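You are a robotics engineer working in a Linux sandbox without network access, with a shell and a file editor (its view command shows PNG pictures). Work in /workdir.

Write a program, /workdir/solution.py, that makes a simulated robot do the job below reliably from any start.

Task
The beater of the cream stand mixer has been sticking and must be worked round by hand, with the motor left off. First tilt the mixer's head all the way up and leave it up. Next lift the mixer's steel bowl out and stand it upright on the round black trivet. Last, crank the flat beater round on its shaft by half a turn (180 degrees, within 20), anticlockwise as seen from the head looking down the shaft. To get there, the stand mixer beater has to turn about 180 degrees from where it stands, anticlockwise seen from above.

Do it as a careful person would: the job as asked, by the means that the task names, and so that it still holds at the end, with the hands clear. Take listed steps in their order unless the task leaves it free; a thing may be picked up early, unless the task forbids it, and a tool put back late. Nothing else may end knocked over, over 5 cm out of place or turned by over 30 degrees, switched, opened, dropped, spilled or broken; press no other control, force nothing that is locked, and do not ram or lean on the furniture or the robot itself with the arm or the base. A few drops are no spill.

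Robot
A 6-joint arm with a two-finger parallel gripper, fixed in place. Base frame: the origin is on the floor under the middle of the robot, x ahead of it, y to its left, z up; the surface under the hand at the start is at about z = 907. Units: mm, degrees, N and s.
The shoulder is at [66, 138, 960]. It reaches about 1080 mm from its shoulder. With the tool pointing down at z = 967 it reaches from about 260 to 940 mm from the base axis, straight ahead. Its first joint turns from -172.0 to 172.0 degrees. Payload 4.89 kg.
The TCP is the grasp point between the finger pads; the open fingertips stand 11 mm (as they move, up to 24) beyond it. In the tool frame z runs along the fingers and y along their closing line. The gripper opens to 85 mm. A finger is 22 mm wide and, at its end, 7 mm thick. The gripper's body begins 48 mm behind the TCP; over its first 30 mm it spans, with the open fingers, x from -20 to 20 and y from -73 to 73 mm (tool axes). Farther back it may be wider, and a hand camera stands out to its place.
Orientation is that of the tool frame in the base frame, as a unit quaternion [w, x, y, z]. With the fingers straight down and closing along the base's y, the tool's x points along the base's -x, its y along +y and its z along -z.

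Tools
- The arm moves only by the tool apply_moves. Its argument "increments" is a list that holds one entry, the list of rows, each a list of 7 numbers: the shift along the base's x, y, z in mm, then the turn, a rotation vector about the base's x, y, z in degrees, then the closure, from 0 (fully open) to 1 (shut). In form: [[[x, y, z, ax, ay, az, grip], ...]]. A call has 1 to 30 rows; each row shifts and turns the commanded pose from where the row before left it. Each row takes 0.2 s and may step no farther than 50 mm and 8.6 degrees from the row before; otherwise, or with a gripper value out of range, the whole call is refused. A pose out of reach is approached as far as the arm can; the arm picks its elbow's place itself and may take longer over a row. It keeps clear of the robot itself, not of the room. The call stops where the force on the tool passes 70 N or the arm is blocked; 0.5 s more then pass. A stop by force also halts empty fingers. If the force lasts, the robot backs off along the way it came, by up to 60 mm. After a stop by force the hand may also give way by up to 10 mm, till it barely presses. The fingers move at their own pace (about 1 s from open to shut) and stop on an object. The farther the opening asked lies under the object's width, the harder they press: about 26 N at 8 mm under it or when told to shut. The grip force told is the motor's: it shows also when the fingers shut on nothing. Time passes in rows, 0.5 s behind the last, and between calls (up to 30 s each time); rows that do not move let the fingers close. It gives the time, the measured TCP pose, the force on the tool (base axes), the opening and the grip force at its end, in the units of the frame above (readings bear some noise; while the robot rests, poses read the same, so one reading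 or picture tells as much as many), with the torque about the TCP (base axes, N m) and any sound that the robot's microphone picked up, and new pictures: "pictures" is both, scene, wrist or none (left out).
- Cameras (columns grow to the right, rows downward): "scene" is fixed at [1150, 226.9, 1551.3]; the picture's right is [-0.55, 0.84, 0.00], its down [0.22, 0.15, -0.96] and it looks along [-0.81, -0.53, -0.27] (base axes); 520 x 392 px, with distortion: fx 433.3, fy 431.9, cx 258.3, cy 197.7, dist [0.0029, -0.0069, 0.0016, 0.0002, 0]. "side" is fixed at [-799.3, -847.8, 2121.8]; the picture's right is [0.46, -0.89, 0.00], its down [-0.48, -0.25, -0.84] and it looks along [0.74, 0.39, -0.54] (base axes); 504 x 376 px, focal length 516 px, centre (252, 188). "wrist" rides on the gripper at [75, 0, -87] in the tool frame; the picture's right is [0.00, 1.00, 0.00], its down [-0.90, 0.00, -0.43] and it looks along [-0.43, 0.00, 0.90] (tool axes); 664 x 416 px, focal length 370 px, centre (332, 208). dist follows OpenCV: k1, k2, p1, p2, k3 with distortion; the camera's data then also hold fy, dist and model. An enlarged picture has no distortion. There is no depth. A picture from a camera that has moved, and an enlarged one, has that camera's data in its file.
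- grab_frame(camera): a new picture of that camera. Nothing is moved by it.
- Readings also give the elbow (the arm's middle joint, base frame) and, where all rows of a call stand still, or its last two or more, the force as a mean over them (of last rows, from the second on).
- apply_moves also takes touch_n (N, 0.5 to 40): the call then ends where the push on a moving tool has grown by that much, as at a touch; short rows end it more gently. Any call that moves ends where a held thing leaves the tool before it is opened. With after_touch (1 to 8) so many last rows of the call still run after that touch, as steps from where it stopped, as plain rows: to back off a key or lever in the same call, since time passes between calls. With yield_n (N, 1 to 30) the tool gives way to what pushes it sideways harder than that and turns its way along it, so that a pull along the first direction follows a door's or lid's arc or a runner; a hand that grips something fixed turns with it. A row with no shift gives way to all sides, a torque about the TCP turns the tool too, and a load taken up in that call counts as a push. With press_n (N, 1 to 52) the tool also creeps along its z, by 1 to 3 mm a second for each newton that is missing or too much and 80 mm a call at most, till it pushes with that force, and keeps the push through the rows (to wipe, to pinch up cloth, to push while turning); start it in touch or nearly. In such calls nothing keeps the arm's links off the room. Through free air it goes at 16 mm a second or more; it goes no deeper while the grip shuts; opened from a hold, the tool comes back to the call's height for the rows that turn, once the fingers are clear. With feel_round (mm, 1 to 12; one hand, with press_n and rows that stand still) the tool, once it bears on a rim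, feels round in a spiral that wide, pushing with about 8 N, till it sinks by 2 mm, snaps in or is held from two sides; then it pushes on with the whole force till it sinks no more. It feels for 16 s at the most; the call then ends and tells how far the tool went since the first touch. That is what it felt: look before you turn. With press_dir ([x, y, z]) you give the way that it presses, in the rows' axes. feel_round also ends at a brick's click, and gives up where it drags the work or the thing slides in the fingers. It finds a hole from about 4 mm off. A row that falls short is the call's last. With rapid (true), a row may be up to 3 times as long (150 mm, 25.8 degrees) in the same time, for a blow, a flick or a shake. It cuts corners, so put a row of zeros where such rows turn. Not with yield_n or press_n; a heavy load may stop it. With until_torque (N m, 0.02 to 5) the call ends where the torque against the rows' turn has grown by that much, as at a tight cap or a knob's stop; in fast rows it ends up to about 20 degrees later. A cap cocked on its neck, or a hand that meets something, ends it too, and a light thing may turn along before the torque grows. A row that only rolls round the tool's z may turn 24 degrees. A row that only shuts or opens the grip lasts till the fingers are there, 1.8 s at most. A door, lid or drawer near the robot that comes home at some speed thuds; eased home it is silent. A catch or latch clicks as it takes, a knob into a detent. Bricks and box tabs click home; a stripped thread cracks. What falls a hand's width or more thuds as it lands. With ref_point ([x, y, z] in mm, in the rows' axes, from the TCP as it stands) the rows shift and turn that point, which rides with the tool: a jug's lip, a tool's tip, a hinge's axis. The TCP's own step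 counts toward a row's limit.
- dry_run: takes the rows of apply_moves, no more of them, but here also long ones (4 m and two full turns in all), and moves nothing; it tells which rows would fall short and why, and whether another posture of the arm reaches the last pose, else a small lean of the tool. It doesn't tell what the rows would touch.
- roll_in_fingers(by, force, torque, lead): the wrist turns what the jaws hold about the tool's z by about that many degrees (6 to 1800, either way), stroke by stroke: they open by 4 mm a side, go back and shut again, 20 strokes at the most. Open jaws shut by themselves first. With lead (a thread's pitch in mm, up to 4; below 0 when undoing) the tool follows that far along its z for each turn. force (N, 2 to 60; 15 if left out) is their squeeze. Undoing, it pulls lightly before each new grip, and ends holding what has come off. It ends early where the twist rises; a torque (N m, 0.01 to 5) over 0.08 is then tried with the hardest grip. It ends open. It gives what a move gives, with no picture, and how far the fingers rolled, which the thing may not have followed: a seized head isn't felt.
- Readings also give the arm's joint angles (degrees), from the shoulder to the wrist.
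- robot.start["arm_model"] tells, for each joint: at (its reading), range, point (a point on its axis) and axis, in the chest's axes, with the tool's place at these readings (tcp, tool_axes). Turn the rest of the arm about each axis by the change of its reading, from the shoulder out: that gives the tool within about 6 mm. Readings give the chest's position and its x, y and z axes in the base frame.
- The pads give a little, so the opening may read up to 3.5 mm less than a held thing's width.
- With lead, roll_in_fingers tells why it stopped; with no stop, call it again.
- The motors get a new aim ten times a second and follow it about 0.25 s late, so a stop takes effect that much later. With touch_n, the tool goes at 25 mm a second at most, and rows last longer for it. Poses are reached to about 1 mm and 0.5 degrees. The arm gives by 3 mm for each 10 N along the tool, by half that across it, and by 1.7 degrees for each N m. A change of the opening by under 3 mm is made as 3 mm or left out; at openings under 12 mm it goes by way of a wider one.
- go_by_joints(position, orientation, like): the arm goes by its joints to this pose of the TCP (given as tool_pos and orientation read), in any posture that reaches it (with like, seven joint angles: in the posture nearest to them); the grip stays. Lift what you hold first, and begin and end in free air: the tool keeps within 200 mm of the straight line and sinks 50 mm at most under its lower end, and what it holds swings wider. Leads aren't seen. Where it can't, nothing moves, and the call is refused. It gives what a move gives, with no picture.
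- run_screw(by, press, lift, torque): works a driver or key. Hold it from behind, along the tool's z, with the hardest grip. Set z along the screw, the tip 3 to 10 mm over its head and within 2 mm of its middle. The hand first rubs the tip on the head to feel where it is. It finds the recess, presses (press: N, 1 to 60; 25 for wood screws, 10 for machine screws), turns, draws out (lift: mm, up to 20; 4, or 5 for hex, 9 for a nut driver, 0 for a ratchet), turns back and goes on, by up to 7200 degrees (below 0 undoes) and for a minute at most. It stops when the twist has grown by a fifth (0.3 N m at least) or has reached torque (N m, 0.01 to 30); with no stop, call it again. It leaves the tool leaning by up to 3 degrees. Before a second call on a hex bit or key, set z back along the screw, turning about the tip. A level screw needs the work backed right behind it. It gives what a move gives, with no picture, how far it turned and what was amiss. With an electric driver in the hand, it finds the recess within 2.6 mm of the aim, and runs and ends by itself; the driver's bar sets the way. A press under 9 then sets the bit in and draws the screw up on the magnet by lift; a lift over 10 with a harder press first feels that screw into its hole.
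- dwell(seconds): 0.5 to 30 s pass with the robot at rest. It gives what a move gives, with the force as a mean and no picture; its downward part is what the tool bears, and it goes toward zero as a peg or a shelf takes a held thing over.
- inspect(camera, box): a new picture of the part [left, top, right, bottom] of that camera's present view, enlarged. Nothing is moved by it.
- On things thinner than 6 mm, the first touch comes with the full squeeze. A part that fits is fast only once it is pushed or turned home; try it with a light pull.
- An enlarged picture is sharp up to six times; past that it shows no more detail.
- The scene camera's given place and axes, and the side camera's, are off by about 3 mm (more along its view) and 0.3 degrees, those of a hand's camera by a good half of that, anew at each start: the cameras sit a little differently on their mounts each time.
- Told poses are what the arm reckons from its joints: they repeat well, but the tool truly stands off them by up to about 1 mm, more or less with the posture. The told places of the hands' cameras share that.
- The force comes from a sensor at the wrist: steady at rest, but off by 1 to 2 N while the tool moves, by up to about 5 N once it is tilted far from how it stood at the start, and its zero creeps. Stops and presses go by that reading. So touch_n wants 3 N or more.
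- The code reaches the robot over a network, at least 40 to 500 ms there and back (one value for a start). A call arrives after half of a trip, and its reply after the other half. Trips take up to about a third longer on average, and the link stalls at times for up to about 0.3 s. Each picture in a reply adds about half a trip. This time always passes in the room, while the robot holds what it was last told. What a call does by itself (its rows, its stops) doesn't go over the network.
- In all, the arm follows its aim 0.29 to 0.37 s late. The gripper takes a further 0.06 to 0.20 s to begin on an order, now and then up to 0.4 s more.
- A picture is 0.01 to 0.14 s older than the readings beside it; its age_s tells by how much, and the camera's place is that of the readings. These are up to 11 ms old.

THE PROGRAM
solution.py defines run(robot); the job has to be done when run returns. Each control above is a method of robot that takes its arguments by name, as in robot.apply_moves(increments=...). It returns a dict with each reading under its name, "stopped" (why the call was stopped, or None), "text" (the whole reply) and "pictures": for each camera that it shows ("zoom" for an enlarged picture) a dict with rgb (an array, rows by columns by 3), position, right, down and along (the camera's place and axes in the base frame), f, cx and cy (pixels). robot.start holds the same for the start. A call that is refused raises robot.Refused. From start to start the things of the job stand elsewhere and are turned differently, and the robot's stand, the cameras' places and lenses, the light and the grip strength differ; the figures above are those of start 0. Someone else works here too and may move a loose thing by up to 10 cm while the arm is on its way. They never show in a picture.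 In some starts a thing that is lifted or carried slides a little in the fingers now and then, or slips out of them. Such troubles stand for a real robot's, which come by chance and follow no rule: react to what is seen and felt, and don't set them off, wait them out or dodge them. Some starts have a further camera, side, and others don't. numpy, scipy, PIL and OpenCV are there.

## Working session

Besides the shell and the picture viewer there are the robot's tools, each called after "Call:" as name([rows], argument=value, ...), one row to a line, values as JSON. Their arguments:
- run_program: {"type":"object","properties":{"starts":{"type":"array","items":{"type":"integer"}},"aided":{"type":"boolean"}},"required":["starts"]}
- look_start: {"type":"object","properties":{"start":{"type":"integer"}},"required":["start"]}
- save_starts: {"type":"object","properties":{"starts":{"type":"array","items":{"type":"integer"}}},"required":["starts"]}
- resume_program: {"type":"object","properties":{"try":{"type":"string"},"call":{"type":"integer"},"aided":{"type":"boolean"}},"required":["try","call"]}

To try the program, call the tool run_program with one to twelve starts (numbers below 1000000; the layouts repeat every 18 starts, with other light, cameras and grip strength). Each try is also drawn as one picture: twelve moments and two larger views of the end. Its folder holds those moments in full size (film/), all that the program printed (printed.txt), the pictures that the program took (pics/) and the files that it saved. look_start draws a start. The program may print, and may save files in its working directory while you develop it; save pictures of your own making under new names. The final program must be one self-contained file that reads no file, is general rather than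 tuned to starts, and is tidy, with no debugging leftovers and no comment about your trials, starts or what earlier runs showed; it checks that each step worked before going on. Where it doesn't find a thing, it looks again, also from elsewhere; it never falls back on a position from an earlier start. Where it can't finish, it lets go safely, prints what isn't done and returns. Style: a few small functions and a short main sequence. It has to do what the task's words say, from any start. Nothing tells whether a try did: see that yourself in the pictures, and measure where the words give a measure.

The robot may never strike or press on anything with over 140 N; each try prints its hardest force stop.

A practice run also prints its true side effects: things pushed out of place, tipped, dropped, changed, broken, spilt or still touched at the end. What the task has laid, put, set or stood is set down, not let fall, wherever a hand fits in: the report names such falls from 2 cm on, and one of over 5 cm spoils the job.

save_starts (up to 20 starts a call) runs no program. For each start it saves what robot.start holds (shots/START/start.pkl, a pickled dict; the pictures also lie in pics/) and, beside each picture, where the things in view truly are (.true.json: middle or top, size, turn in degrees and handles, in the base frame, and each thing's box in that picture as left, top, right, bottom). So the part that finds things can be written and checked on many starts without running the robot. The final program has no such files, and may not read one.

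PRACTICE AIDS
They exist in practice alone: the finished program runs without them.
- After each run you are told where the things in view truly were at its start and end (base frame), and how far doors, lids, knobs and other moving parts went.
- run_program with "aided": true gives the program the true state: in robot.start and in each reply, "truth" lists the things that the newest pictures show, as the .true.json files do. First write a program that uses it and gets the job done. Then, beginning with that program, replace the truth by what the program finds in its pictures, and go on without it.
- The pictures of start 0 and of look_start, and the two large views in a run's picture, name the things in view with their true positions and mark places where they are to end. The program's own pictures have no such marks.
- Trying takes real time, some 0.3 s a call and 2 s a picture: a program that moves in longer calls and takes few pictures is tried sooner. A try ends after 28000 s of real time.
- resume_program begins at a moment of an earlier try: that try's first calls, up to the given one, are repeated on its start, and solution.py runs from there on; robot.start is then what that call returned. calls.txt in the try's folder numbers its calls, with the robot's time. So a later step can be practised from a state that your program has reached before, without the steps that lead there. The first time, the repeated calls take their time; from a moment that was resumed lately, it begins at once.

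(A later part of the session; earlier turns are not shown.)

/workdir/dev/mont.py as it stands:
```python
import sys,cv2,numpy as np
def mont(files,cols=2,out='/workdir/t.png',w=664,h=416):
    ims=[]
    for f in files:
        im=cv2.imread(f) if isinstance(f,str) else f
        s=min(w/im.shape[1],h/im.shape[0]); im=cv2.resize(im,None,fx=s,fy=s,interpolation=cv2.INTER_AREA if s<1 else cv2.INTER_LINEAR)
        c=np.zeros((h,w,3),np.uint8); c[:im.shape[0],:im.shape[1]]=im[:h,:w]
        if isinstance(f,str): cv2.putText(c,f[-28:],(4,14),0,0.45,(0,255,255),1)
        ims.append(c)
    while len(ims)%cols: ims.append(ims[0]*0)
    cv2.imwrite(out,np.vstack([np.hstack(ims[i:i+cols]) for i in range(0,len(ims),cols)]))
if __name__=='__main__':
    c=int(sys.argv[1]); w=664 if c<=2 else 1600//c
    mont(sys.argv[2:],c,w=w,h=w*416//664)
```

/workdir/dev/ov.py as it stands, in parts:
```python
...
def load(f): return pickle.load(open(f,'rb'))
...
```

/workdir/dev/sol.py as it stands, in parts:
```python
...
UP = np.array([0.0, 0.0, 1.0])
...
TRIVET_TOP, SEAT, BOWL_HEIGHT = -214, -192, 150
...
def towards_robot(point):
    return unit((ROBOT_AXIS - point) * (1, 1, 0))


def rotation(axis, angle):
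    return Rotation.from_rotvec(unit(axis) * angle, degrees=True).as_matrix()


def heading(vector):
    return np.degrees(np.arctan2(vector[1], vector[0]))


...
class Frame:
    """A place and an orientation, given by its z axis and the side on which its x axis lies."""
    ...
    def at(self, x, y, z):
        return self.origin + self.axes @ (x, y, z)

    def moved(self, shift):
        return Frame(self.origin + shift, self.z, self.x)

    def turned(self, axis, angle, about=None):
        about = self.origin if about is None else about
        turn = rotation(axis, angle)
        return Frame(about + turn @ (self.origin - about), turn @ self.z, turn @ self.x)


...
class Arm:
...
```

```bash
cd /workdir; cat runs/015_start1000/log.txt | cut -c1-260; ls runs/015_start1000 runs/015_start1000/film; cat dev/base.py; python3 -c "
import pickle;L=pickle.load(open('dev/layouts.pkl','rb'));print(type(L));print(L if len(str(L))<4000 else str(L)[:4000])"
```

```text
2 3 move<look_down<find_mixer p [560, -226, 1440] F [0.0, 0.0, 0.5] T [0.01, 0.02, -0.01] w 85.1 0.0 q [-42, 3, 0, 50, 77, 83, -16]  
   FIT f01_HEAD score 0.85  at [ 706.  -234.9 1139.9] off [ 13.9 -53.1   1.9] yaw -18.7 head 136.9
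4 6 move<look_down<find_mixer p [591, -127, 1428] F [0.1, -0.7, 0.8] T [0.11, 0.03, 0.0] w 85.1 0.1 q [-24, 2, 0, 56, 84, 99, 18]  
   FIT f02_HEAD score 0.89  at [ 704.6 -236.  1140.7] off [0.3 1.7 0.8] yaw -0.4 head 136.5
6 10 move<go<swing_head p [547, -86, 1332] F [1.7, -1.5, 1.3] T [0.21, 0.21, -0.01] w 85.1 0.0 q [-13, -18, 0, 108, 145, 116, -74]  
   FIT f03_HANDLE score 0.83  at [ 705.2 -236.6 1141.7] off [-0.8 -0.   1. ] yaw -0.0 head 136.5
8 13 move<go<swing_head p [609, -145, 1197] F [2.5, -2.1, 1.7] T [0.17, 0.15, -0.03] w 43.2 0.0 q [-18, 10, 0, 126, 225, 116, -90]  
9 15 move<swing_head<raise_head p [630, -166, 1197] F [2.3, -1.7, 2.0] T [0.19, 0.17, -0.06] w 43.2 0.1 q [-20, 13, 0, 122, 225, 114, -90]  
10 17 grip<swing_head<raise_head p [630, -166, 1199] F [3.8, -2.9, 8.2] T [0.17, 0.19, 0.1] w 10.3 20.5 q [-20, 13, 0, 122, 225, 114, -90]  
11 19 grip<swing_head<raise_head p [630, -166, 1199] F [2.3, -2.6, 1.8] T [0.18, 0.15, 0.05] w 17.2 0.0 q [-20, 13, 0, 122, 225, 114, -90]  
12 23 move<swing_head<raise_head p [725, -254, 1394] F [-0.3, 1.6, -4.6] T [-0.04, 0.0, -0.06] w 18.4 2.3 q [-28, 13, 0, 59, 116, 101, -79]  
13 26 move<swing_head<raise_head p [744, -274, 1415] F [-2.5, 2.6, -2.4] T [0.01, 0.09, -0.03] w 18.4 2.4 q [-30, 22, 0, 39, 99, 98, -79] stopped in row 8: the force on the tool changed by as much as was aske 
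14 28 grip<swing_head<raise_head p [744, -273, 1415] F [0.8, -0.4, 0.1] T [0.04, 0.09, -0.02] w 46.7 0.0 q [-30, 22, 0, 39, 99, 98, -79]  
15 30 move<back_off<swing_head p [710, -242, 1473] F [0.5, -0.3, 0.0] T [0.0, 0.04, -0.01] w 46.7 0.1 q [-28, 22, 0, 28, 88, 99, -78]  
16 32 move<go<raise_head p [667, -200, 1433] F [0.5, -0.4, 0.5] T [0.07, 0.07, -0.01] w 46.7 0.0 q [-26, 8, 0, 56, 102, 101, -77]  
   FIT f04_BEATER score 0.82  at [ 757.9 -286.3 1298.2] off [ 0.4 -0.2  0.4] yaw -0.2 head 136.2
18 36 move<go<move_bowl p [555, -176, 1442] F [0.3, -0.2, -0.7] T [-0.01, -0.01, 0.0] w 46.7 0.0 q [-33, 5, 0, 45, 69, 94, 10]  
19 38 move<look_down<look_over p [350, -295, 1337] F [0.1, 0.4, 0.6] T [-0.06, 0.02, 0.0] w 84.9 0.1 q [-66, -10, 0, 72, 67, 88, -20]  
   FIT f05_TRIVET score 0.92  at [ 520.7 -422.   926.7] off [-94.4 -28.5   0. ] yaw -0.0 head 136.5
21 42 move<look_down<look_over p [605, -200, 1350] F [-0.1, -0.1, 0.1] T [-0.01, -0.02, 0.01] w 84.9 0.0 q [-35, 8, 0, 55, 76, 87, -14]  
   FIT f06_RIM score 0.85  at [ 706.  -235.6 1096.7] off [-0.8 -1.2 20. ] yaw -0.0 head 136.5
23 47 move<go<pick_bowl p [600, -273, 1125] F [0.7, -0.7, 0.5] T [0.03, 0.1, 0.07] w 32.4 0.1 q [-52, 27, 0, 61, 53, 59, 31]  
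24 50 move<pick_bowl<move_bowl p [608, -227, 1080] F [0.7, -0.4, 0.0] T [0.02, 0.1, 0.09] w 32.4 0.1 q [-49, 24, 0, 73, 63, 56, 33]  
25 52 grip<pick_bowl<move_bowl p [608, -226, 1081] F [-0.3, 0.9, 0.5] T [-0.08, 0.32, 0.13] w 8.5 21.2 q [-49, 24, 0, 73, 63, 57, 34]  
26 55 move<pick_bowl<move_bowl p [598, -226, 1099] F [0.7, -0.1, -4.8] T [0.07, 0.5, 0.08] w 9.7 20.6 q [-50, 22, 0, 72, 60, 57, 33]  
27 59 move<carry_bowl<move_bowl p [435, -375, 1086] F [1.7, 0.2, 0.0] T [0.17, 0.71, 0.14] w 5.3 19.2 q [-74, 16, 0, 83, 62, 59, 31]  
28 61 move<release_bowl<move_bowl p [434, -376, 1074] F [1.1, -1.3, 0.3] T [-0.01, 0.24, 0.1] w 3.2 16.6 q [-75, 16, 0, 85, 65, 58, 31] stopped in row 5: the force on the tool changed by as much as was aske 
29 62 grip<release_bowl<move_bowl p [434, -376, 1074] F [1.2, -0.5, 1.7] T [-0.01, 0.11, 0.09] w 32.0 0.7 q [-75, 16, 0, 85, 64, 58, 30]  
30 65 move<release_bowl<move_bowl p [384, -386, 1178] F [0.8, 0.0, 0.3] T [-0.01, 0.12, 0.08] w 32.0 0.0 q [-80, 14, 0, 72, 47, 61, 26]  
31 68 move<look_down<look_over p [443, -349, 1350] F [0.1, 0.0, -0.5] T [-0.02, -0.02, -0.01] w 85.1 0.0 q [-59, -1, 0, 65, 77, 86, -16]  
   FIT f07_RIM score 0.95  at [ 536.5 -390.9 1075. ] off [  9.7 -31.3  -1.6] yaw -0.0 head 136.5
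   FIT f08_TRIVET_FRONT score 0.29 REJECT at [ 531.6 -412.6  926.7] off [-10.   19.9   0. ] yaw -0.0 head 140.6
34 70 move<look_down<look_over p [435, -344, 1337] F [0.2, 0.1, -0.4] T [-0.03, 0.02, 0.0] w 85.1 0.0 q [-59, 2, 0, 60, 68, 88, -16]  
   FIT f09_TRIVET score 0.34 REJECT at [ 522.5 -422.1  926.7] off [-1.4 -1.2  0. ] yaw -0.0 head 136.5
36 73 move<look_down<look_over p [362, -431, 1336] F [0.2, 0.8, 0.2] T [-0.12, 0.02, -0.01] w 85.1 0.1 q [-70, 5, 0, 56, 67, 89, -16]  
   FIT f10_TRIVET score 0.38 REJECT at [ 521.8 -422.9  926.7] off [   4.1 -138.6    0. ] yaw -0.0 head 136.5
38 75 move<look_down<look_over p [232, -293, 1336] F [-0.3, -0.4, 0.2] T [0.06, -0.04, 0.02] w 85.1 0.2 q [-85, -20, 0, 78, 63, 87, -25]  out of reach, approached as far as the arm can: row 5 (row 5: the arm would meet the robot's body; short by 9.0 mm and 0.0
   FIT f11_TRIVET score 0.37 REJECT at [ 519.5 -420.9  926.7] off [-192.8 -138.5    0. ] yaw -0.0 head 136.5
40 78 move<look_down<look_over p [408, -48, 1336] F [-0.4, -0.6, -0.3] T [0.07, -0.07, 0.01] w 85.1 0.1 q [-32, -18, 0, 77, 64, 88, -24]  
   FIT f12_TRIVET score 0.28 REJECT at [834.2  39.1 926.7] off [-154.8 -288.8    0. ] yaw -0.0 head 136.5
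42 82 move<look_down<look_over p [714, 36, 1337] F [-0.4, 0.0, 0.0] T [-0.02, -0.06, 0.0] w 85.1 0.0 q [-9, 29, 0, 24, 58, 89, -12]  
   FIT f13_TRIVET score 0.32 REJECT at [849.2  35.7 926.7] off [-18.1  -6.7   0. ] yaw -0.0 head 136.5
runs/015_start1000:
calls.txt
f01_HEAD.pkl
f02_HEAD.pkl
f03_HANDLE.pkl
f04_BEATER.pkl
f05_TRIVET.pkl
f06_RIM.pkl
f07_RIM.pkl
f08_TRIVET_FRONT.pkl
f09_TRIVET.pkl
f10_TRIVET.pkl
f11_TRIVET.pkl
f12_TRIVET.pkl
f13_TRIVET.pkl
film
film.png
log.txt
pics
printed.txt
solution.py

runs/015_start1000/film:
00_0s.png
01_0s.png
02_13s.png
03_19s.png
04_26s.png
05_32s.png
06_47s.png
07_52s.png
08_59s.png
09_65s.png
10_78s.png
11_82s.png
import numpy as np, cv2, pickle, json
from scipy.spatial.transform import Rotation as Rot
np.set_printoptions(precision=1,suppress=True,linewidth=200)
UP=np.array([0,0,1.])
def unit(v):
    v=np.asarray(v,float); return v/np.linalg.norm(v)
def frame(z,x):
    z=unit(z); x=unit(np.asarray(x,float)-z*(np.asarray(x,float)@z)); return np.c_[x,np.cross(z,x),z]
def rot(axis,deg): return Rot.from_rotvec(unit(axis)*np.radians(deg)).as_matrix()
class Arm:
    def __init__(s,robot):
        s.r=robot; s.last=robot.start; s.grip=0.0; s.n=0
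        s.am=robot.start.get('arm_model')
    @property
    def p(s): return np.array(s.last['tool_pos'],float)
    @property
    def R(s):
        w,x,y,z=s.last['orientation']; return Rot.from_quat([x,y,z,w]).as_matrix()
    def log(s,tag=''):
        l=s.last
        print(tag,'t',l['time_s'],'p',l['tool_pos'],'F',l['wrist_force'],'T',l['ft_torque'],'w',l['gripper_width'],l['finger_force'],'q',l['joint angles'],'stop',l['stopped'])
    def rows(s,rows,**kw):
        for i in range(0,len(rows),30):
            s.last=s.r.apply_moves(increments=[[list(map(float,r)) for r in rows[i:i+30]]],**kw)
            if s.last['stopped']: break
        return s.last
    def path(s,poses,step=40,turn=7,hold=0,**kw):
        p,R=s.p,s.R; rows=[]
        for p1,R1 in poses:
            rv=np.degrees(Rot.from_matrix(R1@R.T).as_rotvec()); d=p1-p
            n=max(1,int(np.ceil(max(np.linalg.norm(d)/step,np.linalg.norm(rv)/turn))))
            rows+=[[*(d/n),*(rv/n),s.grip]]*n; p,R=p1,R1
        rows+=[[0]*6+[s.grip]]*hold
        return s.rows(rows,**kw)
    def move(s,p,R=None,**kw): return s.path([(np.asarray(p,float),s.R if R is None else R)],**kw)
    def close(s,g):
        s.grip=g; return s.rows([[0]*6+[g]])
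    def look_pose(s,cam,target,up=UP):
        C=frame(np.asarray(target)-cam,up)   # x = picture up
        R=C@rot([0,1,0],25.5)
        return cam-R@np.array([75,0,-87.]),R
    def snap(s,name,box=None,cam='wrist'):
        r=s.r.grab_frame(camera=cam) if box is None else s.r.inspect(camera=cam,box=[int(b) for b in box])
        pic=list(r['pictures'].values())[0] if box is None and cam not in r['pictures'] else r['pictures'][cam if box is None else 'zoom']
        pickle.dump(dict(pic=pic,truth=r.get('truth'),p=s.p,R=s.R),open(f'{name}.pkl','wb'))
        cv2.imwrite(f'{name}.png',pic['rgb'][:,:,::-1])
        return pic
def truth_frame(t):
    if isinstance(t,dict): t=t['things']
    d={x['name']:x for x in t}
    pv=np.array(d['stand mixer head']['pivot']); h=np.array(d['stand mixer head']['handles'][0])
    f=h-pv; f[2]=0; f=unit(f)
    return d,pv,np.c_[f,np.cross(UP,f),UP]
AM={'at': [-2.44, -4.95, 0.0, 81.96, 77.14, 89.99, -2.48], 'range': [[-170.0, 170.0], [-95.0, 112.0], [0.0, 0.0], [2.0, 164.0], [-66.0, 273.0], [-170.0, 170.0], [-175.0, 175.0]], 'point': [[60.0, 0.0, 0.0], [65.9, 137.9, 0.0], [65.9, 137.9, 0.0], [23.6, 8.6, 423.4], [405.2, -7.7, 511.6], [410.6, 119.2, 511.6], [510.8, 114.9, 411.8]], 'axis': [[0.0, 0.0, 1.0], [0.0426, 0.9991, 0.0], [0.0, 0.0, 0.0], [0.0426, 0.9991, 0.0], [-0.0426, -0.9991, 0.0], [-0.9991, 0.0426, -0.0024], [0.0024, 0.0001, -1.0]], 'tcp': [511.1, 114.9, 269.8], 'tool_axes': [[-1.0, -0.0008, -0.0024], [-0.0008, 1.0, 0.0001], [0.0024, 0.0001, -1.0]]}
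CH=np.array([0,0,960.]); IDX=[0,1,3,4,5,6]; RNG=np.array(AM['range'])[IDX]
def fk(q6):
    R=np.eye(3); t=np.zeros(3); pts=[]; axs=[]
    for q,i in zip(q6,IDX):
        a=unit(AM['axis'][i]); p=np.array(AM['point'][i])
        pts.append(R@p+t+CH); axs.append(R@a)
        Ri=Rot.from_rotvec(a*np.radians(q-AM['at'][i])).as_matrix()
        t=R@(p-Ri@p)+t; R=R@Ri
    return R@np.array(AM['tcp'])+t+CH, R@np.array(AM['tool_axes']).T, np.array(pts), np.array(axs)
def ik(p,R,q0):
    q=np.array(q0,float)
    for it in range(200):
        P,M,pts,axs=fk(q)
        e=np.r_[p-P,200*Rot.from_matrix(R@M.T).as_rotvec()]
        if np.linalg.norm(e)<0.05: return q
        J=np.vstack([np.cross(axs,P-pts).T,200*axs.T])
        d=np.degrees(np.linalg.solve(J.T@J+25*np.eye(6),J.T@e))
        q+=d*min(1,10/np.abs(d).max())
def quat(R):
    x,y,z,w=Rot.from_matrix(R).as_quat(); return [float(w),float(x),float(y),float(z)]
def goj(a,p,R,like=None):
    kw={} if like is None else dict(like=[float(v) for v in np.insert(like,2,0)])
    a.last=a.r.go_by_joints(position=[float(v) for v in p],orientation=quat(R),**kw)
<class 'list'>
[({'stand mixer head': {'name': 'stand mixer head', 'centre': [673.0, -419.0, 1191.0], 'handles': [[563.0, -280.0, 1194.0]], 'moves': 'turns', 'axis': [0.79, 0.62, 0.0], 'pivot': [750.0, -517.0, 1138.0], 'now': -0.0, 'shut_open': [0.0, 50.0]}, 'mixer bowl': {'name': 'mixer bowl', 'centre': [609.0, -367.0, 1021.0], 'size': [237.0, 200.0, 150.0], 'yaw': -142.0, 'tilt': 0, 'foot_top_z': [946.0, 1096.0], 'handles': [[521.0, -436.0, 1046.0]]}, 'trivet': {'name': 'trivet', 'top': [311.0, -395.0, 924.0], 'size': [122.0, 122.0], 'yaw': -140.0}, 'stand mixer beater': {'name': 'stand mixer beater', 'centre': [623.0, -356.0, 1033.0], 'moves': 'turns', 'axis': [0.0, 0.0, 1.0],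 'pivot': [623.0, -356.0, 1094.0], 'now': 0.0, 'shut_open': [0.0, 180.0]}, 'front right hob knob': {'name': 'front right hob knob', 'centre': [504.0, 228.0, 920.0], 'handles': [[504.0, 228.0, 924.0]], 'moves': 'turns', 'axis': [0.0, 0.0, 1.0], 'pivot': [504.0, 228.0, 907.0], 'now': 0.0, 'shut_open': [0.0, 180.0], 'box': [420, 82, 460, 121]}, 'back right hob knob': {'name': 'back right hob knob', 'centre': [448.0, 299.0, 920.0], 'handles': [[448.0, 299.0, 924.0]], 'moves': 'turns', 'axis': [0.0, 0.0, 1.0], 'pivot': [448.0, 299.0, 907.0], 'now': 0.0, 'shut_open': [0.0, 180.0], 'box': [495, 23, 542, 66]}, 'back left hob knob': {'name': 'back left hob knob', 'centre': [393.0, 370.0, 920.0], 'handles': [[393.0, 370.0, 924.0]], 'moves': 'turns', 'axis': [0.0, 0.0, 1.0], 'pivot': [393.0, 370.0, 907.0], 'now': 0.0, 'shut_open': [0.0, 180.0], 'box': [586, 0, 609, 4]}, 'hob grate': {'name': 'hob grate', 'centre': [716.0, 339.0, 927.0], 'size': [352.0, 411.0, 38.0], 'yaw': -52.0, 'tilt': 0, 'foot_top_z': [907.0, 946.0], 'box': [300, 45, 664, 416]}, 'oven temperature dial': {'name': 'oven temperature dial', 'centre': [377.0, 123.0, 813.0], 'handles': [[376.0, 122.0, 813.0]], 'moves': 'turns', 'axis': [0.79, 0.62, 0.0], 'pivot': [386.0, 130.0, 813.0], 'now': 0.0, 'shut_open': [0.0, 260.0]}}, array([ 750., -517., 1138.]), array([[-0.61942946, -0.78505232,  0.        ],
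       [ 0.78505232, -0.61942946,  0.        ],
       [ 0.        ,  0.        ,  1.        ]])), ({'stand mixer head': {'name': 'stand mixer head', 'centre': [752.0, -261.0, 1196.0], 'handles': [[617.0, -148.0, 1199.0]], 'moves': 'turns', 'axis': [0.64, 0.77, 0.0], 'pivot': [847.0, -341.0, 1143.0], 'now': -0.0, 'shut_open': [0.0, 50.0], 'box': [0, 289, 115, 388]}, 'mixer bowl': {'name': 'mixer bowl', 'centre': [678.0, -224.0, 1026.0], 'size': [237.0, 200.0, 150.0], 'yaw': -130.0, 'tilt': 0, 'foot_top_z': [951.0, 1101.0], 'handles': [[607.0, -309.0, 1051.0]], 'box': [36, 234, 180, 313]}, 'trivet': {'name': 'trivet', 'top': [368.0, -314.0, 929.0], 'size': [122.0, 122.0], 'yaw': 83.0}, 'stand mixer beater': {'name': 'stand mixer beater', 'centre': [690.0, -210.0, 1038.0], 'moves': 'turns', 'axis': [0.0, 0.0, 1.0], 'pivot': [690.0, -210.0, 1099.0], 'now': 0.0, 'shut_open': [0.0, 180.0], 'box': [87, 263, 140, 305]}}, array([ 847., -341., 1143.]), array([[-0.76603282, -0.64280146,  0.        ],
       [ 0.64280146, -0.76603282,  0.        ],
       [ 0.        ,  0.        ,  1.        ]])), ({'stand mixer head': {'name': 'stand mixer head', 'centre': [735.0, -418.0, 1193.0], 'handles': [[616.0, -287.0, 1196.0]], 'moves': 'turns', 'axis': [0.74, 0.67, 0.0], 'pivot': [818.0, -510.0, 1140.0], 'now': -0.0, 'shut_open': [0.0, 50.0], 'box': [0, 269, 131, 394]}, 'mixer bowl': {'name': 'mixer bowl', 'centre': [667.0, -371.0, 1023.0], 'size': [237.0, 200.0, 150.0], 'yaw': -138.0, 'tilt': 0, 'foot_top_z': [948.0, 1098.0], 'handles': [[584.0, -446.0, 1048.0]], 'box': [34, 218, 184, 299]}, 'trivet': {'name': 'trivet', 'top': [365.0, -430.0, 926.0], 'size': [122.0, 122.0], 'yaw': 76.0}, 'stand mixer beater': {'name': 'stand mixer beater', 'centre': [680.0, -358.0, 1035.0], 'moves': 'turns',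 'axis': [0.0, 0.0, 1.0], 'pivot': [681.0, -358.0, 1096.0], 'now': 0.0, 'shut_open': [0.0, 180.0], 'box': [84, 245, 158, 304]}}, array([ 818., -
```

```bash
cd /workdir/dev; python3 -c "
import pickle,numpy as np
L=pickle.load(open('layouts.pkl','rb'))
for i,(d,pv,A) in enumerate(L):
    sh=pv+A[:,0]*205
    t=d.get('trivet'); 
    tp=np.array(t.get('top',t.get('centre'))) if t else None
    print(i,'shaft',sh.round(),'r %.0f'%np.hypot(sh[0]-60,sh[1]),'face %.0f'%np.degrees(np.arctan2(A[1,0],A[0,0])),'trivet',tp, (A.T@(tp-sh)).round() if t else None,'r %.0f'%np.hypot(tp[0]-60,tp[1]) if t else None, 'bowlyaw',d['mixer bowl']['yaw'])
"; cat ../runs/015_start1000/printed.txt; sed -n 28,34p ../runs/015_start1000/calls.txt | cut -c1-300
```

```text
0 shaft [ 623. -356. 1138.] r 666 face 128 trivet [ 311. -395.  924.] [ 163.  269. -214.] r 468 bowlyaw -142.0
1 shaft [ 690. -209. 1143.] r 664 face 140 trivet [ 368. -314.  929.] [ 179.  287. -214.] r 440 bowlyaw -130.0
2 shaft [ 680. -358. 1140.] r 716 face 132 trivet [ 365. -430.  926.] [ 158.  282. -214.] r 527 bowlyaw -138.0
3 shaft [ 688. -256. 1148.] r 678 face 138 trivet [ 326. -354.  934.] [ 203.  315. -214.] r 443 bowlyaw -132.0
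4 shaft [ 682. -320. 1140.] r 700 face 133 trivet [ 399. -421.  926.] [ 120.  275. -214.] r 541 bowlyaw -137.0
5 shaft [ 732. -183. 1150.] r 696 face 141 trivet [ 438. -369.  936.] [ 112.  329. -214.] r 528 bowlyaw -129.0
6 shaft [ 644. -353. 1151.] r 682 face 129 trivet [ 331. -415.  937.] [ 148.  282. -214.] r 496 bowlyaw -141.0
7 shaft [ 647. -213. 1143.] r 624 face 141 trivet [ 328. -351.  929.] [ 161.  307. -214.] r 442 bowlyaw -129.0
8 shaft [ 644. -304. 1144.] r 659 face 130 trivet [ 271. -346.  930.] [ 206.  314. -214.] r 405 bowlyaw -140.0
9 shaft [ 659. -283. 1147.] r 662 face 131 trivet [ 315. -343.  933.] [ 181.  298. -214.] r 427 bowlyaw -139.0
10 shaft [ 704. -235. 1143.] r 686 face 137 trivet [ 522. -423.  929.] [   3.  262. -214.] r 626 bowlyaw -133.0
11 shaft [ 693. -311. 1150.] r 705 face 136 trivet [ 361. -373.  936.] [ 196.  275. -214.] r 479 bowlyaw -134.0
12 shaft [ 622. -346. 1148.] r 660 face 130 trivet [ 309. -371.  934.] [ 184.  255. -214.] r 447 bowlyaw -140.0
13 shaft [ 678. -238. 1135.] r 663 face 136 trivet [ 367. -322.  921.] [ 168.  275. -214.] r 445 bowlyaw -134.0
14 shaft [ 618. -341. 1150.] r 654 face 131 trivet [ 381. -475.  936.] [  55.  267. -214.] r 573 bowlyaw -139.0
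15 shaft [ 700. -294. 1138.] r 704 face 133 trivet [ 354. -395.  924.] [ 163.  321. -214.] r 492 bowlyaw -137.0
16 shaft [ 702. -327. 1145.] r 721 face 135 trivet [ 530. -509.  931.] [  -7.  250. -214.] r 693 bowlyaw -135.0
17 shaft [ 696. -266. 1143.] r 690 face 138 trivet [ 390. -392.  929.] [ 142.  299. -214.] r 512 bowlyaw -132.0
Not done: stand the bowl on the trivet, crank the beater (the trivet was not found).
28 60.6 s apply_moves
29 62.1 s apply_moves
30 64.6 s apply_moves
31 68.2 s apply_moves
32 68.5 s grab_frame
33 69.1 s grab_frame
34 70.5 s apply_moves
```

View /workdir/runs/015_start1000/film.png

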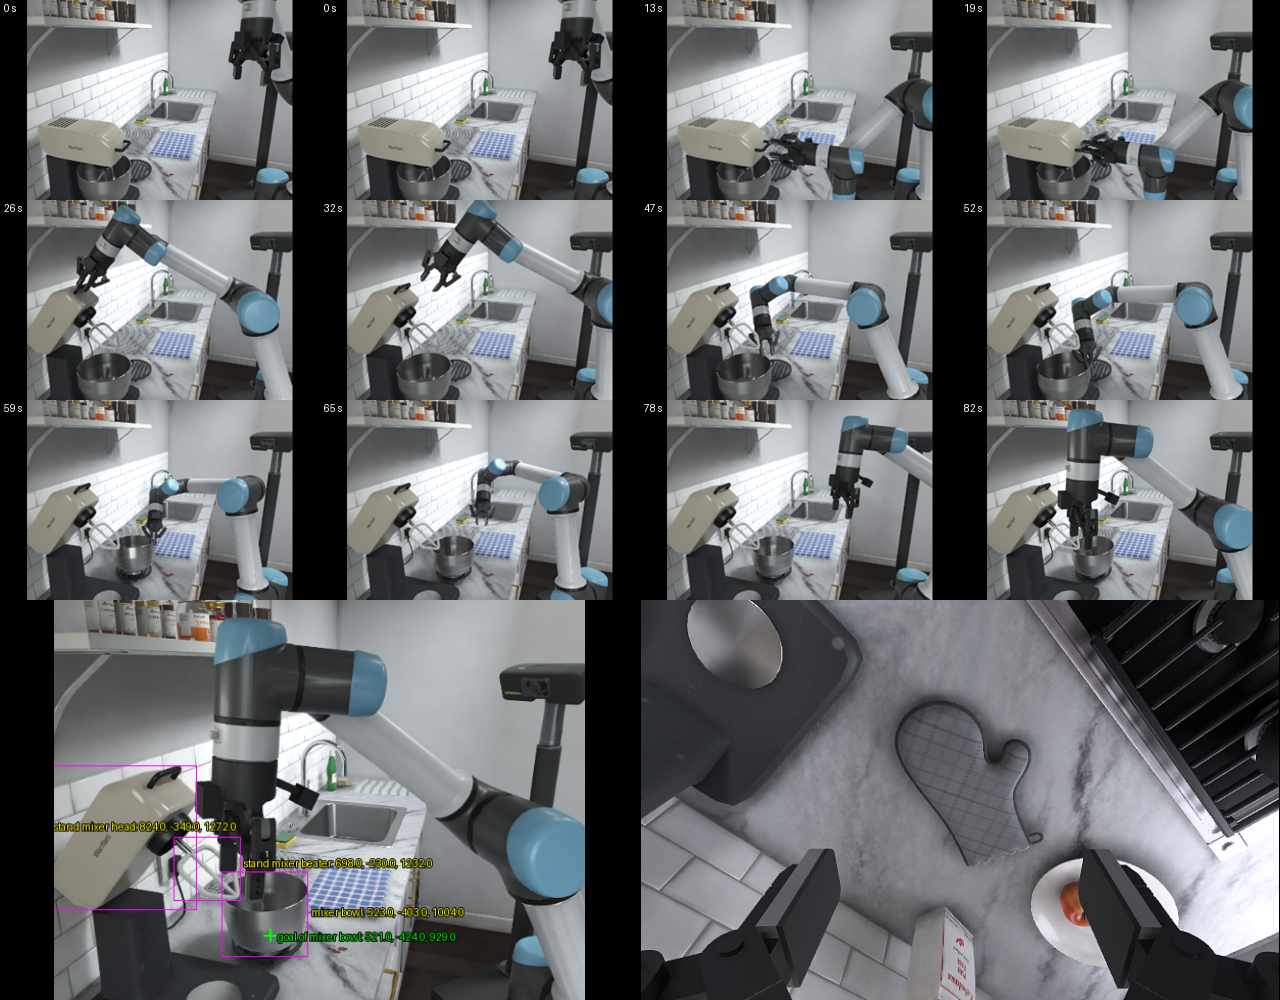

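```bash
cd /workdir; cp solution.py dev/sol_015.py; python3 - <<'E'
s=open('dev/sol.py').read()
s+='''

def run(robot):
    import pickle
    arm = Arm(robot); arm.closure = 1.0
    bowl=np.array([706,-235.6,1096.7]); trivet=np.array([520.7,-422,926.7])
    rim = Frame(bowl, UP, rotation(UP, 15) @ towards_robot(bowl))
    grasp = Frame(rim.at(98, 0, -16), -UP, -rim.y).turned(rim.x, -46).turned(rim.y, 4)
    swing = heading(towards_robot(trivet)) - heading(towards_robot(bowl))
    over = grasp.turned(UP, (swing + 180) % 360 - 180, bowl).moved(trivet + (BOWL_HEIGHT + 25) * UP - bowl)
    p=arm.pose; d=(over.origin-p.origin)/14; sw=Rotation.from_matrix(over.axes @ p.axes.T).as_rotvec(degrees=True)/14
    def show(r):
        b=[t for t in r['truth'] if t['name']=='mixer bowl']
        print(r['time_s'],r['tool_pos'],r['wrist_force'],r['ft_torque'],r['gripper_width'],r['finger_force'],[(t['centre'],t['tilt'],t['yaw'],t['foot_top_z']) for t in b])
    show(robot.grab_frame(camera='wrist'))
    for k in range(7):
        r=robot.apply_moves(increments=[[[*d.tolist(),*sw.tolist(),1.0]]*2],pictures='both'); show(r)
        pickle.dump(r['pictures'],open(f'c{k}.pkl','wb'))
'''
open('solution.py','w').write(s)
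E
```

```text
(no output)
```

Call:
resume_program(try="015_start1000", call=26, aided=true)

```text
start 1000: the program crashed; ended at 55 s after 1 calls; force stops 0; side effects: mixer bowl is still touched; picture: runs/016_start1000/film.png
truly, at the start (base frame, mm): stand mixer head middle [762.0, -291.0, 1196.0], turned to -0.0 degrees (shut 0.0, open 50.0); mixer bowl middle [691.0, -249.0, 1026.0], turned -133.0 degrees; trivet top [521.0, -424.0, 929.0], turned -127.0 degrees; stand mixer beater middle [703.0, -235.0, 1038.0], turned to 0.0 degrees (shut 0.0, open 180.0)
truly, at the end (base frame, mm): stand mixer head middle [824.0, -349.0, 1272.0], turned to 50.0 degrees (shut 0.0, open 50.0); mixer bowl middle [671.0, -255.0, 1032.0], turned -141.0 degrees; trivet top [521.0, -424.0, 929.0], turned -127.0 degrees; stand mixer beater middle [698.0, -230.0, 1232.0], turned to 0.0 degrees (shut 0.0, open 180.0); stand mixer middle [754.0, -283.0, 1023.0], turned -133.0 degrees; trivet middle [521.0, -424.0, 920.0], turned -127.0 degrees; stand mixer speed dial middle [810.0, -436.0, 1217.0], turned to 0.0 degrees (shut 0.0, open 120.0); stand mixer cord middle [752.0, -572.0, 936.0]; stand mixer plug middle [701.0, -660.0, 1071.0], turned -133.0 degrees
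truly, parts that move: stand mixer head turns from 0 (shut) to 50 (open) degrees: -0 at the start, -0 to 50 on the way, 50 at the end; stand mixer beater turns from 0 (shut) to 180 (open) degrees: 0 at the start, 0 to 0 on the way, 0 at the end; stand mixer speed dial turns from 0 (shut) to 120 (open) degrees: 0 at the start, 0 to 0 on the way, 0 at the end
Traceback (most recent call last):
  File "solution.py", line 500, in run
    show(robot.grab_frame(camera='wrist'))
    ~~~~^^^^^^^^^^^^^^^^^^^^^^^^^^^^^^^^^^
  File "solution.py", line 499, in show
    print(r['time_s'],r['tool_pos'],r['wrist_force'],r['ft_torque'],r['gripper_width'],r['finger_force'],[(t['centre'],t['tilt'],t['yaw'],t['foot_top_z']) for t in b])
          ~^^^^^^^^^^
KeyError: 'time_s'
```

```bash
cd /workdir; sed -i "s/    show(robot.grab_frame(camera='wrist'))/    print([t for t in robot.grab_frame(camera='wrist')['truth'] if t['name']=='mixer bowl'])/" solution.py
```

```text
(no output)
```

Call:
resume_program(try="015_start1000", call=26, aided=true)

```text
start 1000: the program ran to its end; ended at 67 s after 8 calls; force stops 0; side effects: mixer bowl is still touched; picture: runs/017_start1000/film.png
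truly, at the start (base frame, mm): stand mixer head middle [762.0, -291.0, 1196.0], turned to -0.0 degrees (shut 0.0, open 50.0); mixer bowl middle [691.0, -249.0, 1026.0], turned -133.0 degrees; trivet top [521.0, -424.0, 929.0], turned -127.0 degrees; stand mixer beater middle [703.0, -235.0, 1038.0], turned to 0.0 degrees (shut 0.0, open 180.0)
truly, at the end (base frame, mm): stand mixer head middle [824.0, -349.0, 1272.0], turned to 50.0 degrees (shut 0.0, open 50.0); mixer bowl middle [503.0, -419.0, 1013.0], turned -157.0 degrees; trivet top [521.0, -424.0, 929.0], turned -127.0 degrees; stand mixer beater middle [698.0, -230.0, 1232.0], turned to 0.0 degrees (shut 0.0, open 180.0); trivet middle [521.0, -424.0, 920.0], turned -127.0 degrees; tea towel middle [189.0, -588.0, 913.0], its own corners [[-6.0, -642.0, 912.0], [-1.0, -643.0, 913.0], [2.0, -637.0, 915.0], [5.0, -634.0, 917.0]], 26% lying open; stand mixer middle [754.0, -283.0, 1023.0], turned -133.0 degrees; stand mixer plug middle [701.0, -660.0, 1071.0], turned -133.0 degrees; stand mixer cord middle [752.0, -572.0, 936.0]; stand mixer speed dial middle [810.0, -436.0, 1217.0], turned to 0.0 degrees (shut 0.0, open 120.0); wall unit top drawer middle [387.0, -459.0, 680.0], slid to 0.0 (shut 0.0, open 420.0); cooling rack middle [400.0, -774.0, 920.0], turned 47.0 degrees
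truly, parts that move: stand mixer head turns from 0 (shut) to 50 (open) degrees: -0 at the start, -0 to 50 on the way, 50 at the end; stand mixer beater turns from 0 (shut) to 180 (open) degrees: 0 at the start, 0 to 0 on the way, 0 at the end; stand mixer speed dial turns from 0 (shut) to 120 (open) degrees: 0 at the start, 0 to 0 on the way, 0 at the end; wall unit top drawer slides from 0 (shut) to 420 (open) mm: 0 at the start, 0 to 0 on the way, 0 at the end
[{'name': 'mixer bowl', 'centre': [671.0, -255.0, 1032.0], 'size': [237.0, 200.0, 150.0], 'yaw': -141.0, 'tilt': 8, 'foot_top_z': [939.0, 1126.0], 'handles': [[587.0, -328.0, 1062.0]]}]
56.3 [575.3, -246.9, 1096.7] [0.5, 0.2, 0.3] [0.02, 0.27, 0.21] 6.0 15.0 [([657.0, -270.0, 1028.0], 4, -138.0, [943.0, 1113.0])]
58.7 [551.6, -268.8, 1094.7] [1.4, 0.3, -0.1] [0.09, 0.36, 0.17] 5.5 20.3 [([632.0, -294.0, 1026.0], 5, -141.0, [938.0, 1114.0])]
60.2 [528.5, -290.1, 1093.2] [1.6, 0.4, 0.0] [0.06, 0.54, 0.16] 6.0 20.2 [([607.0, -319.0, 1023.0], 6, -144.0, [934.0, 1112.0])]
61.8 [505.1, -311.5, 1091.3] [1.2, 0.1, 0.3] [0.07, 0.56, 0.06] 6.0 20.1 [([582.0, -344.0, 1021.0], 6, -147.0, [931.0, 1110.0])]
63.3 [480.7, -333.5, 1089.3] [1.2, 0.0, 0.2] [0.14, 0.67, 0.12] 6.0 20.4 [([554.0, -369.0, 1016.0], 7, -150.0, [925.0, 1108.0])]
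65.1 [458.1, -354.4, 1087.8] [1.1, 0.3, 0.5] [0.12, 0.65, 0.09] 6.4 21.1 [([529.0, -394.0, 1015.0], 7, -153.0, [924.0, 1106.0])]
66.6 [434.1, -375.7, 1085.8] [1.1, 0.1, 0.3] [0.21, 0.63, 0.08] 6.4 20.6 [([503.0, -420.0, 1013.0], 7, -157.0, [922.0, 1104.0])]
```

```bash
cd /workdir; ls runs/017_start1000/pics | head -40; python3 dev/mont.py 3 $(ls runs/017_start1000/pics/*wrist.png | sed -n '1p;2p;4p;5p;6p;8p') $(ls runs/017_start1000/pics/*scene.png | sed -n '1p;4p;7p')
```

```text
037_wrist.json
037_wrist.png
038_scene.json
038_scene.png
038_wrist.json
038_wrist.png
039_scene.json
039_scene.png
039_wrist.json
039_wrist.png
040_scene.json
040_scene.png
040_wrist.json
040_wrist.png
041_scene.json
041_scene.png
041_wrist.json
041_wrist.png
042_scene.json
042_scene.png
042_wrist.json
042_wrist.png
043_scene.json
043_scene.png
043_wrist.json
043_wrist.png
044_scene.json
044_scene.png
044_wrist.json
044_wrist.png
```

View /workdir/t.png

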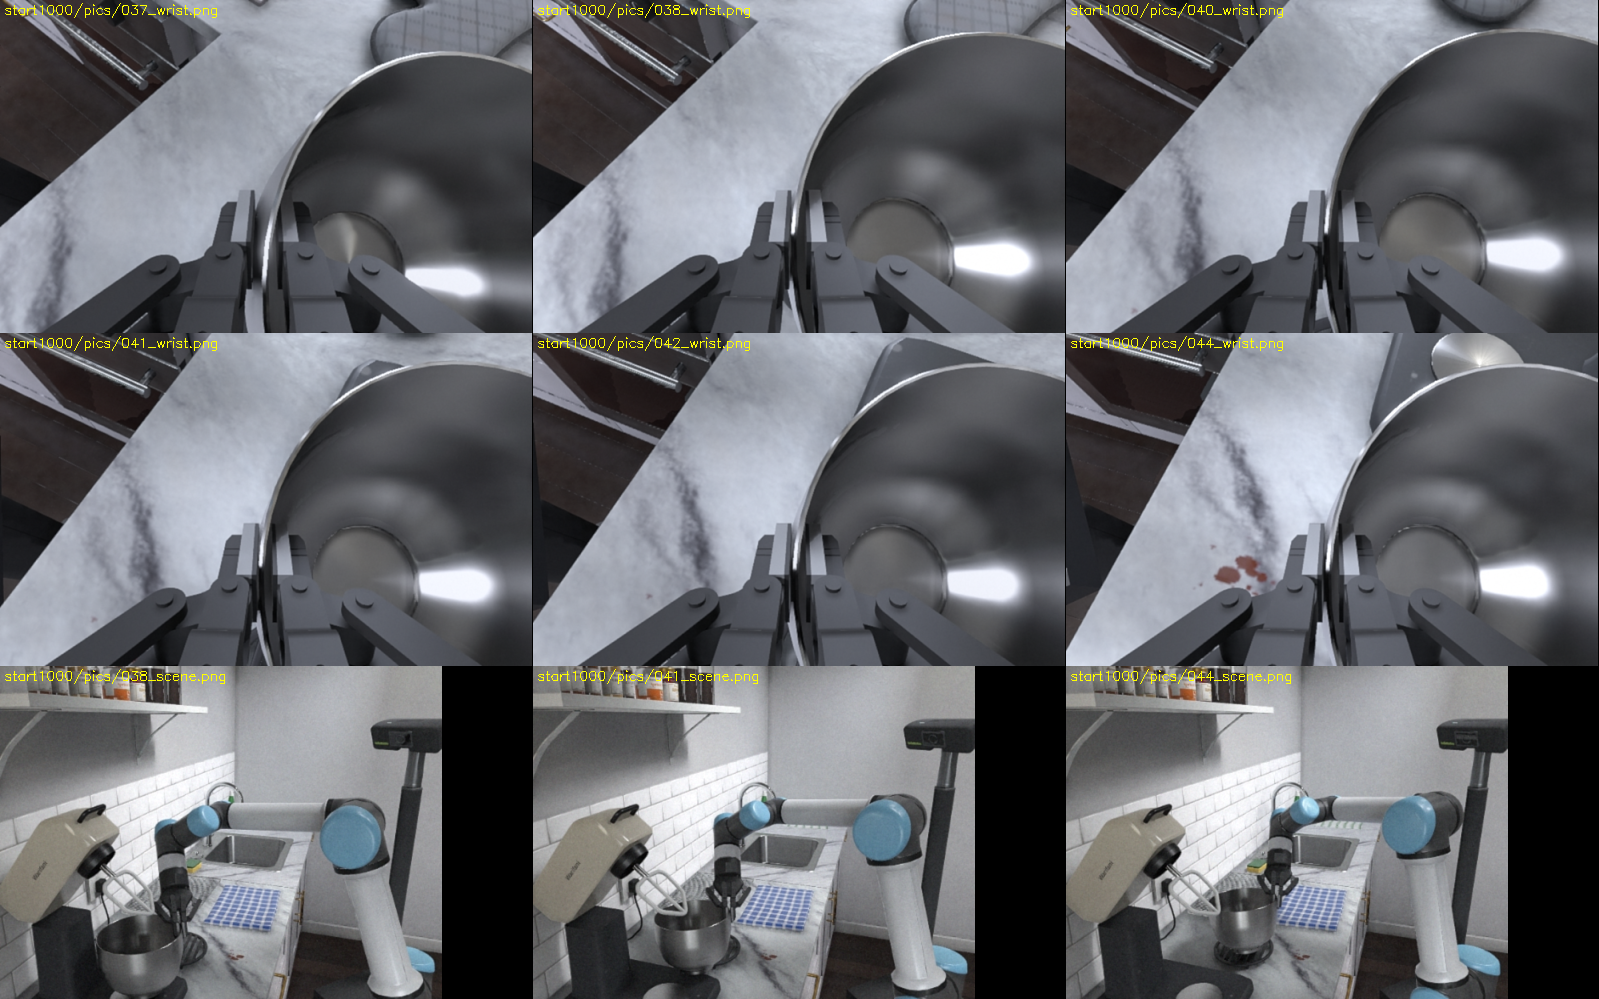

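```bash
cd /workdir; for s in $(seq 1000 1011); do echo == $s; grep -E "grip<pick|move<carry|move<release|RIM|TRIVET_FRONT|move<pick_bowl" runs/015_start$s/log.txt | sed -n '3,7p;9,10p' | sed -E 's/ q \[.*//; s/<move_bowl//' | cut -c1-130; done
```

```text
== 1000
25 52 grip<pick_bowl p [608, -226, 1081] F [-0.3, 0.9, 0.5] T [-0.08, 0.32, 0.13] w 8.5 21.2
26 55 move<pick_bowl p [598, -226, 1099] F [0.7, -0.1, -4.8] T [0.07, 0.5, 0.08] w 9.7 20.6
27 59 move<carry_bowl p [435, -375, 1086] F [1.7, 0.2, 0.0] T [0.17, 0.71, 0.14] w 5.3 19.2
28 61 move<release_bowl p [434, -376, 1074] F [1.1, -1.3, 0.3] T [-0.01, 0.24, 0.1] w 3.2 16.6
30 65 move<release_bowl p [384, -386, 1178] F [0.8, 0.0, 0.3] T [-0.01, 0.12, 0.08] w 32.0 0.0
   FIT f08_TRIVET_FRONT score 0.29 REJECT at [ 531.6 -412.6  926.7] off [-10.   19.9   0. ] yaw -0.0 head 140.6
== 1001
26 47 grip<pick_bowl p [596, -292, 1091] F [-1.3, -1.4, -0.2] T [0.21, 0.51, 0.14] w 6.3 38.9
27 49 move<pick_bowl p [588, -290, 1108] F [0.8, -1.3, -6.3] T [0.37, 0.66, 0.19] w 6.3 40.0
28 53 move<carry_bowl p [280, -314, 1094] F [0.5, -0.5, -6.1] T [0.44, 0.51, 0.1] w 6.3 39.7
29 55 move<release_bowl p [280, -314, 1066] F [0.4, -0.7, -4.9] T [0.29, 0.43, 0.06] w 6.3 39.6
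31 58 move<release_bowl p [232, -314, 1172] F [0.2, -0.2, -0.3] T [0.07, 0.05, 0.08] w 31.8 0.0
   FIT f08_TRIVET_FRONT score 1.04  at [ 359.8 -372.   935.2] off [3.9 1.9 0. ] yaw 0.0 head 129.1
== 1002
25 45 grip<pick_bowl p [530, -316, 1089] F [-0.8, 1.9, 0.6] T [-0.05, 0.39, -0.09] w 6.4 36.4
26 47 move<pick_bowl p [518, -314, 1107] F [-0.8, 2.6, -5.0] T [-0.12, 0.41, -0.14] w 6.4 36.9
27 51 move<carry_bowl p [237, -306, 1093] F [-0.4, 4.0, -6.0] T [0.04, 0.29, -0.31] w 6.4 36.2
28 53 move<release_bowl p [237, -306, 1064] F [-0.6, 3.2, -4.9] T [-0.02, 0.12, -0.32] w 6.4 36.8
30 57 move<release_bowl p [189, -302, 1168] F [-0.2, 3.9, -0.7] T [-0.33, -0.14, -0.29] w 32.0 0.0
   FIT f08_TRIVET_FRONT score 0.92  at [ 308.8 -370.   932.5] off [4.1 4.4 0. ] yaw 0.0 head 124.5
== 1003
25 53 grip<pick_bowl p [581, -228, 1073] F [-2.7, -0.3, 0.4] T [0.05, 0.28, -0.06] w 7.9 43.5
26 55 move<pick_bowl p [572, -226, 1092] F [-0.4, -0.2, -5.7] T [0.15, 0.51, -0.03] w 7.9 43.7
27 59 move<carry_bowl p [283, -270, 1078] F [-0.9, 0.0, -5.7] T [0.38, 0.39, -0.07] w 7.9 43.8
28 62 move<release_bowl p [283, -270, 1049] F [-1.4, -0.4, -6.5] T [0.47, 0.3, -0.09] w 7.9 44.0
30 65 move<release_bowl p [234, -274, 1154] F [-1.2, -0.4, -0.8] T [0.17, -0.16, -0.06] w 32.4 0.0
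   FIT f08_TRIVET_FRONT score 0.88  at [ 367.1 -320.4  919.3] off [3.6 1.  0. ] yaw -0.0 head 133.9
== 1004
25 47 grip<pick_bowl p [527, -314, 1091] F [0.2, 1.5, 0.8] T [-0.22, 0.55, -0.03] w 6.9 26.7
26 49 move<pick_bowl p [517, -313, 1110] F [1.8, 0.9, -5.9] T [0.1, 0.72, 0.14] w 6.9 26.3
27 52 move<carry_bowl p [307, -411, 1095] F [1.8, 1.8, -6.1] T [0.23, 0.58, -0.01] w 6.9 26.3
28 54 move<release_bowl p [307, -411, 1067] F [2.1, 2.0, -5.5] T [0.17, 0.62, 0.01] w 6.4 26.9
30 58 move<release_bowl p [256, -408, 1172] F [1.8, 0.9, -0.2] T [-0.07, 0.17, 0.06] w 32.1 0.0
   FIT f08_TRIVET_FRONT score 0.77  at [ 380.5 -477.6  937.1] off [2.1 3.4 0. ] yaw -0.0 head 124.2
== 1005
27 46 grip<pick_bowl p [602, -279, 1081] F [-1.1, 1.1, 1.3] T [-0.21, 0.27, -0.04] w 6.9 36.9
28 48 move<pick_bowl p [593, -277, 1098] F [0.5, 0.0, -4.7] T [-0.02, 0.6, 0.01] w 7.3 36.9
29 53 move<carry_bowl p [275, -335, 1085] F [0.2, 1.4, 0.7] T [0.14, 0.58, -0.11] w 3.3 33.1
30 54 move<release_bowl p [275, -336, 1076] F [1.3, 0.1, 0.3] T [-0.07, 0.1, -0.08] w 2.6 32.8
32 58 move<release_bowl p [225, -333, 1180] F [-0.3, 1.1, 0.9] T [-0.16, 0.03, -0.14] w 32.0 0.1
   FIT f09_TRIVET_FRONT score 0.96  at [ 351.6 -396.   925.1] off [ 4.3 14.1  0. ] yaw 0.0 head 128.0
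== 1006
25 48 grip<pick_bowl p [605, -307, 1086] F [-1.2, 1.0, 0.4] T [-0.16, 0.15, -0.06] w 6.2 30.4
26 50 move<pick_bowl p [596, -304, 1103] F [-1.3, 0.4, -6.2] T [0.1, 0.36, -0.13] w 6.6 29.5
27 54 move<carry_bowl p [446, -455, 1088] F [-0.7, 1.5, -5.2] T [0.09, 0.38, -0.14] w 5.5 29.0
28 56 move<release_bowl p [446, -455, 1069] F [-1.3, 0.6, -4.3] T [0.02, 0.27, -0.18] w 5.1 28.7
30 59 move<release_bowl p [395, -460, 1174] F [-0.8, 1.8, 0.1] T [-0.2, -0.12, -0.18] w 32.0 0.2
   FIT f08_TRIVET_FRONT score 0.76  at [ 529.7 -508.9  929.1] off [-3.5  5.6  0. ] yaw -0.0 head 133.2
== 1007
25 44 grip<pick_bowl p [597, -255, 1089] F [-0.9, -0.3, -0.2] T [-0.07, 0.04, -0.08] w 5.1 23.3
26 46 move<pick_bowl p [586, -253, 1106] F [-0.8, -0.4, -6.8] T [0.1, 0.42, -0.08] w 5.5 23.7
27 50 move<carry_bowl p [305, -336, 1092] F [-1.5, -0.1, -6.1] T [0.22, 0.3, -0.12] w 5.5 24.4
28 52 move<release_bowl p [306, -335, 1067] F [-1.3, -0.2, -5.3] T [0.18, 0.29, -0.12] w 5.1 22.8
30 55 move<release_bowl p [256, -336, 1172] F [-1.1, -0.2, 0.0] T [-0.08, -0.1, -0.08] w 31.9 0.1
   FIT f08_TRIVET_FRONT score 0.86  at [ 385.7 -391.3  932.4] off [-1.6  2.7  0. ] yaw 0.0 head 130.1
== 1008
25 46 grip<pick_bowl p [528, -328, 1077] F [4.5, 2.8, 2.4] T [-0.38, 0.77, 0.49] w 7.7 25.1
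26 48 move<pick_bowl p [518, -325, 1093] F [4.8, 2.2, -4.3] T [-0.16, 0.97, 0.42] w 8.4 24.8
27 52 move<carry_bowl p [236, -330, 1080] F [4.5, 2.9, -6.5] T [0.14, 0.73, 0.13] w 8.8 25.3
28 54 move<release_bowl p [235, -330, 1057] F [4.3, 2.2, -4.2] T [-0.06, 0.62, 0.13] w 7.3 24.6
30 58 move<release_bowl p [186, -323, 1162] F [4.7, 2.9, -0.5] T [-0.27, 0.43, 0.14] w 31.8 0.1
   FIT f08_TRIVET_FRONT score 0.76  at [ 309.5 -391.2  921.1] off [ 0.4 -0.3  0. ] yaw 0.0 head 122.5
== 1009
25 49 grip<pick_bowl p [594, -204, 1082] F [-1.4, -0.3, 1.6] T [-0.02, 0.17, -0.08] w 7.5 20.5
26 51 move<pick_bowl p [584, -204, 1101] F [-1.0, -2.1, -4.6] T [0.2, 0.53, -0.16] w 8.5 20.6
27 56 move<carry_bowl p [285, -264, 1087] F [-0.3, 0.0, -4.7] T [0.23, 0.54, -0.07] w 8.5 21.3
28 58 move<release_bowl p [284, -265, 1062] F [0.3, -0.4, -2.0] T [0.01, 0.33, -0.08] w 6.8 20.9
30 62 move<release_bowl p [236, -269, 1167] F [-0.4, -0.2, 0.7] T [0.02, 0.05, -0.09] w 32.0 0.1
   FIT f08_TRIVET_FRONT score 0.97  at [ 368.6 -314.1  926.5] off [-0.1  2.1  0. ] yaw 0.0 head 134.8
== 1010
26 53 grip<pick_bowl p [588, -334, 1079] F [-1.0, -1.3, -0.6] T [0.17, 0.13, -0.02] w 7.2 27.6
27 55 move<pick_bowl p [579, -332, 1097] F [0.6, -1.6, -6.5] T [0.36, 0.56, 0.08] w 7.2 28.1
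28 59 move<carry_bowl p [290, -369, 1084] F [0.6, -0.9, -6.5] T [0.47, 0.4, 0.13] w 7.2 27.8
29 61 move<release_bowl p [290, -369, 1058] F [0.4, -1.5, -4.8] T [0.41, 0.35, 0.15] w 6.8 27.9
31 66 move<release_bowl p [239, -367, 1163] F [0.7, -1.2, -0.8] T [0.13, 0.01, 0.15] w 32.4 0.1
   FIT f08_TRIVET_FRONT score 0.86  at [ 365.2 -432.1  924.8] off [0.6 0.8 0. ] yaw -0.0 head 125.3
== 1011
25 48 grip<pick_bowl p [590, -243, 1092] F [-0.4, 0.2, -1.0] T [0.13, 0.09, -0.05] w 5.7 36.1
26 50 move<pick_bowl p [581, -241, 1109] F [0.4, 0.3, -7.6] T [0.26, 0.51, 0.0] w 6.0 36.4
27 54 move<carry_bowl p [249, -294, 1096] F [0.4, -0.3, -7.5] T [0.5, 0.33, 0.01] w 6.0 36.4
28 56 move<release_bowl p [248, -294, 1069] F [0.3, -0.7, -6.6] T [0.43, 0.29, 0.01] w 6.0 35.5
30 60 move<release_bowl p [200, -293, 1175] F [-0.1, -0.5, -2.1] T [0.19, -0.17, -0.02] w 32.1 0.1
   FIT f08_TRIVET_FRONT score 0.81  at [ 324.5 -355.2  936.7] off [1.  0.3 0. ] yaw -0.0 head 126.7
```

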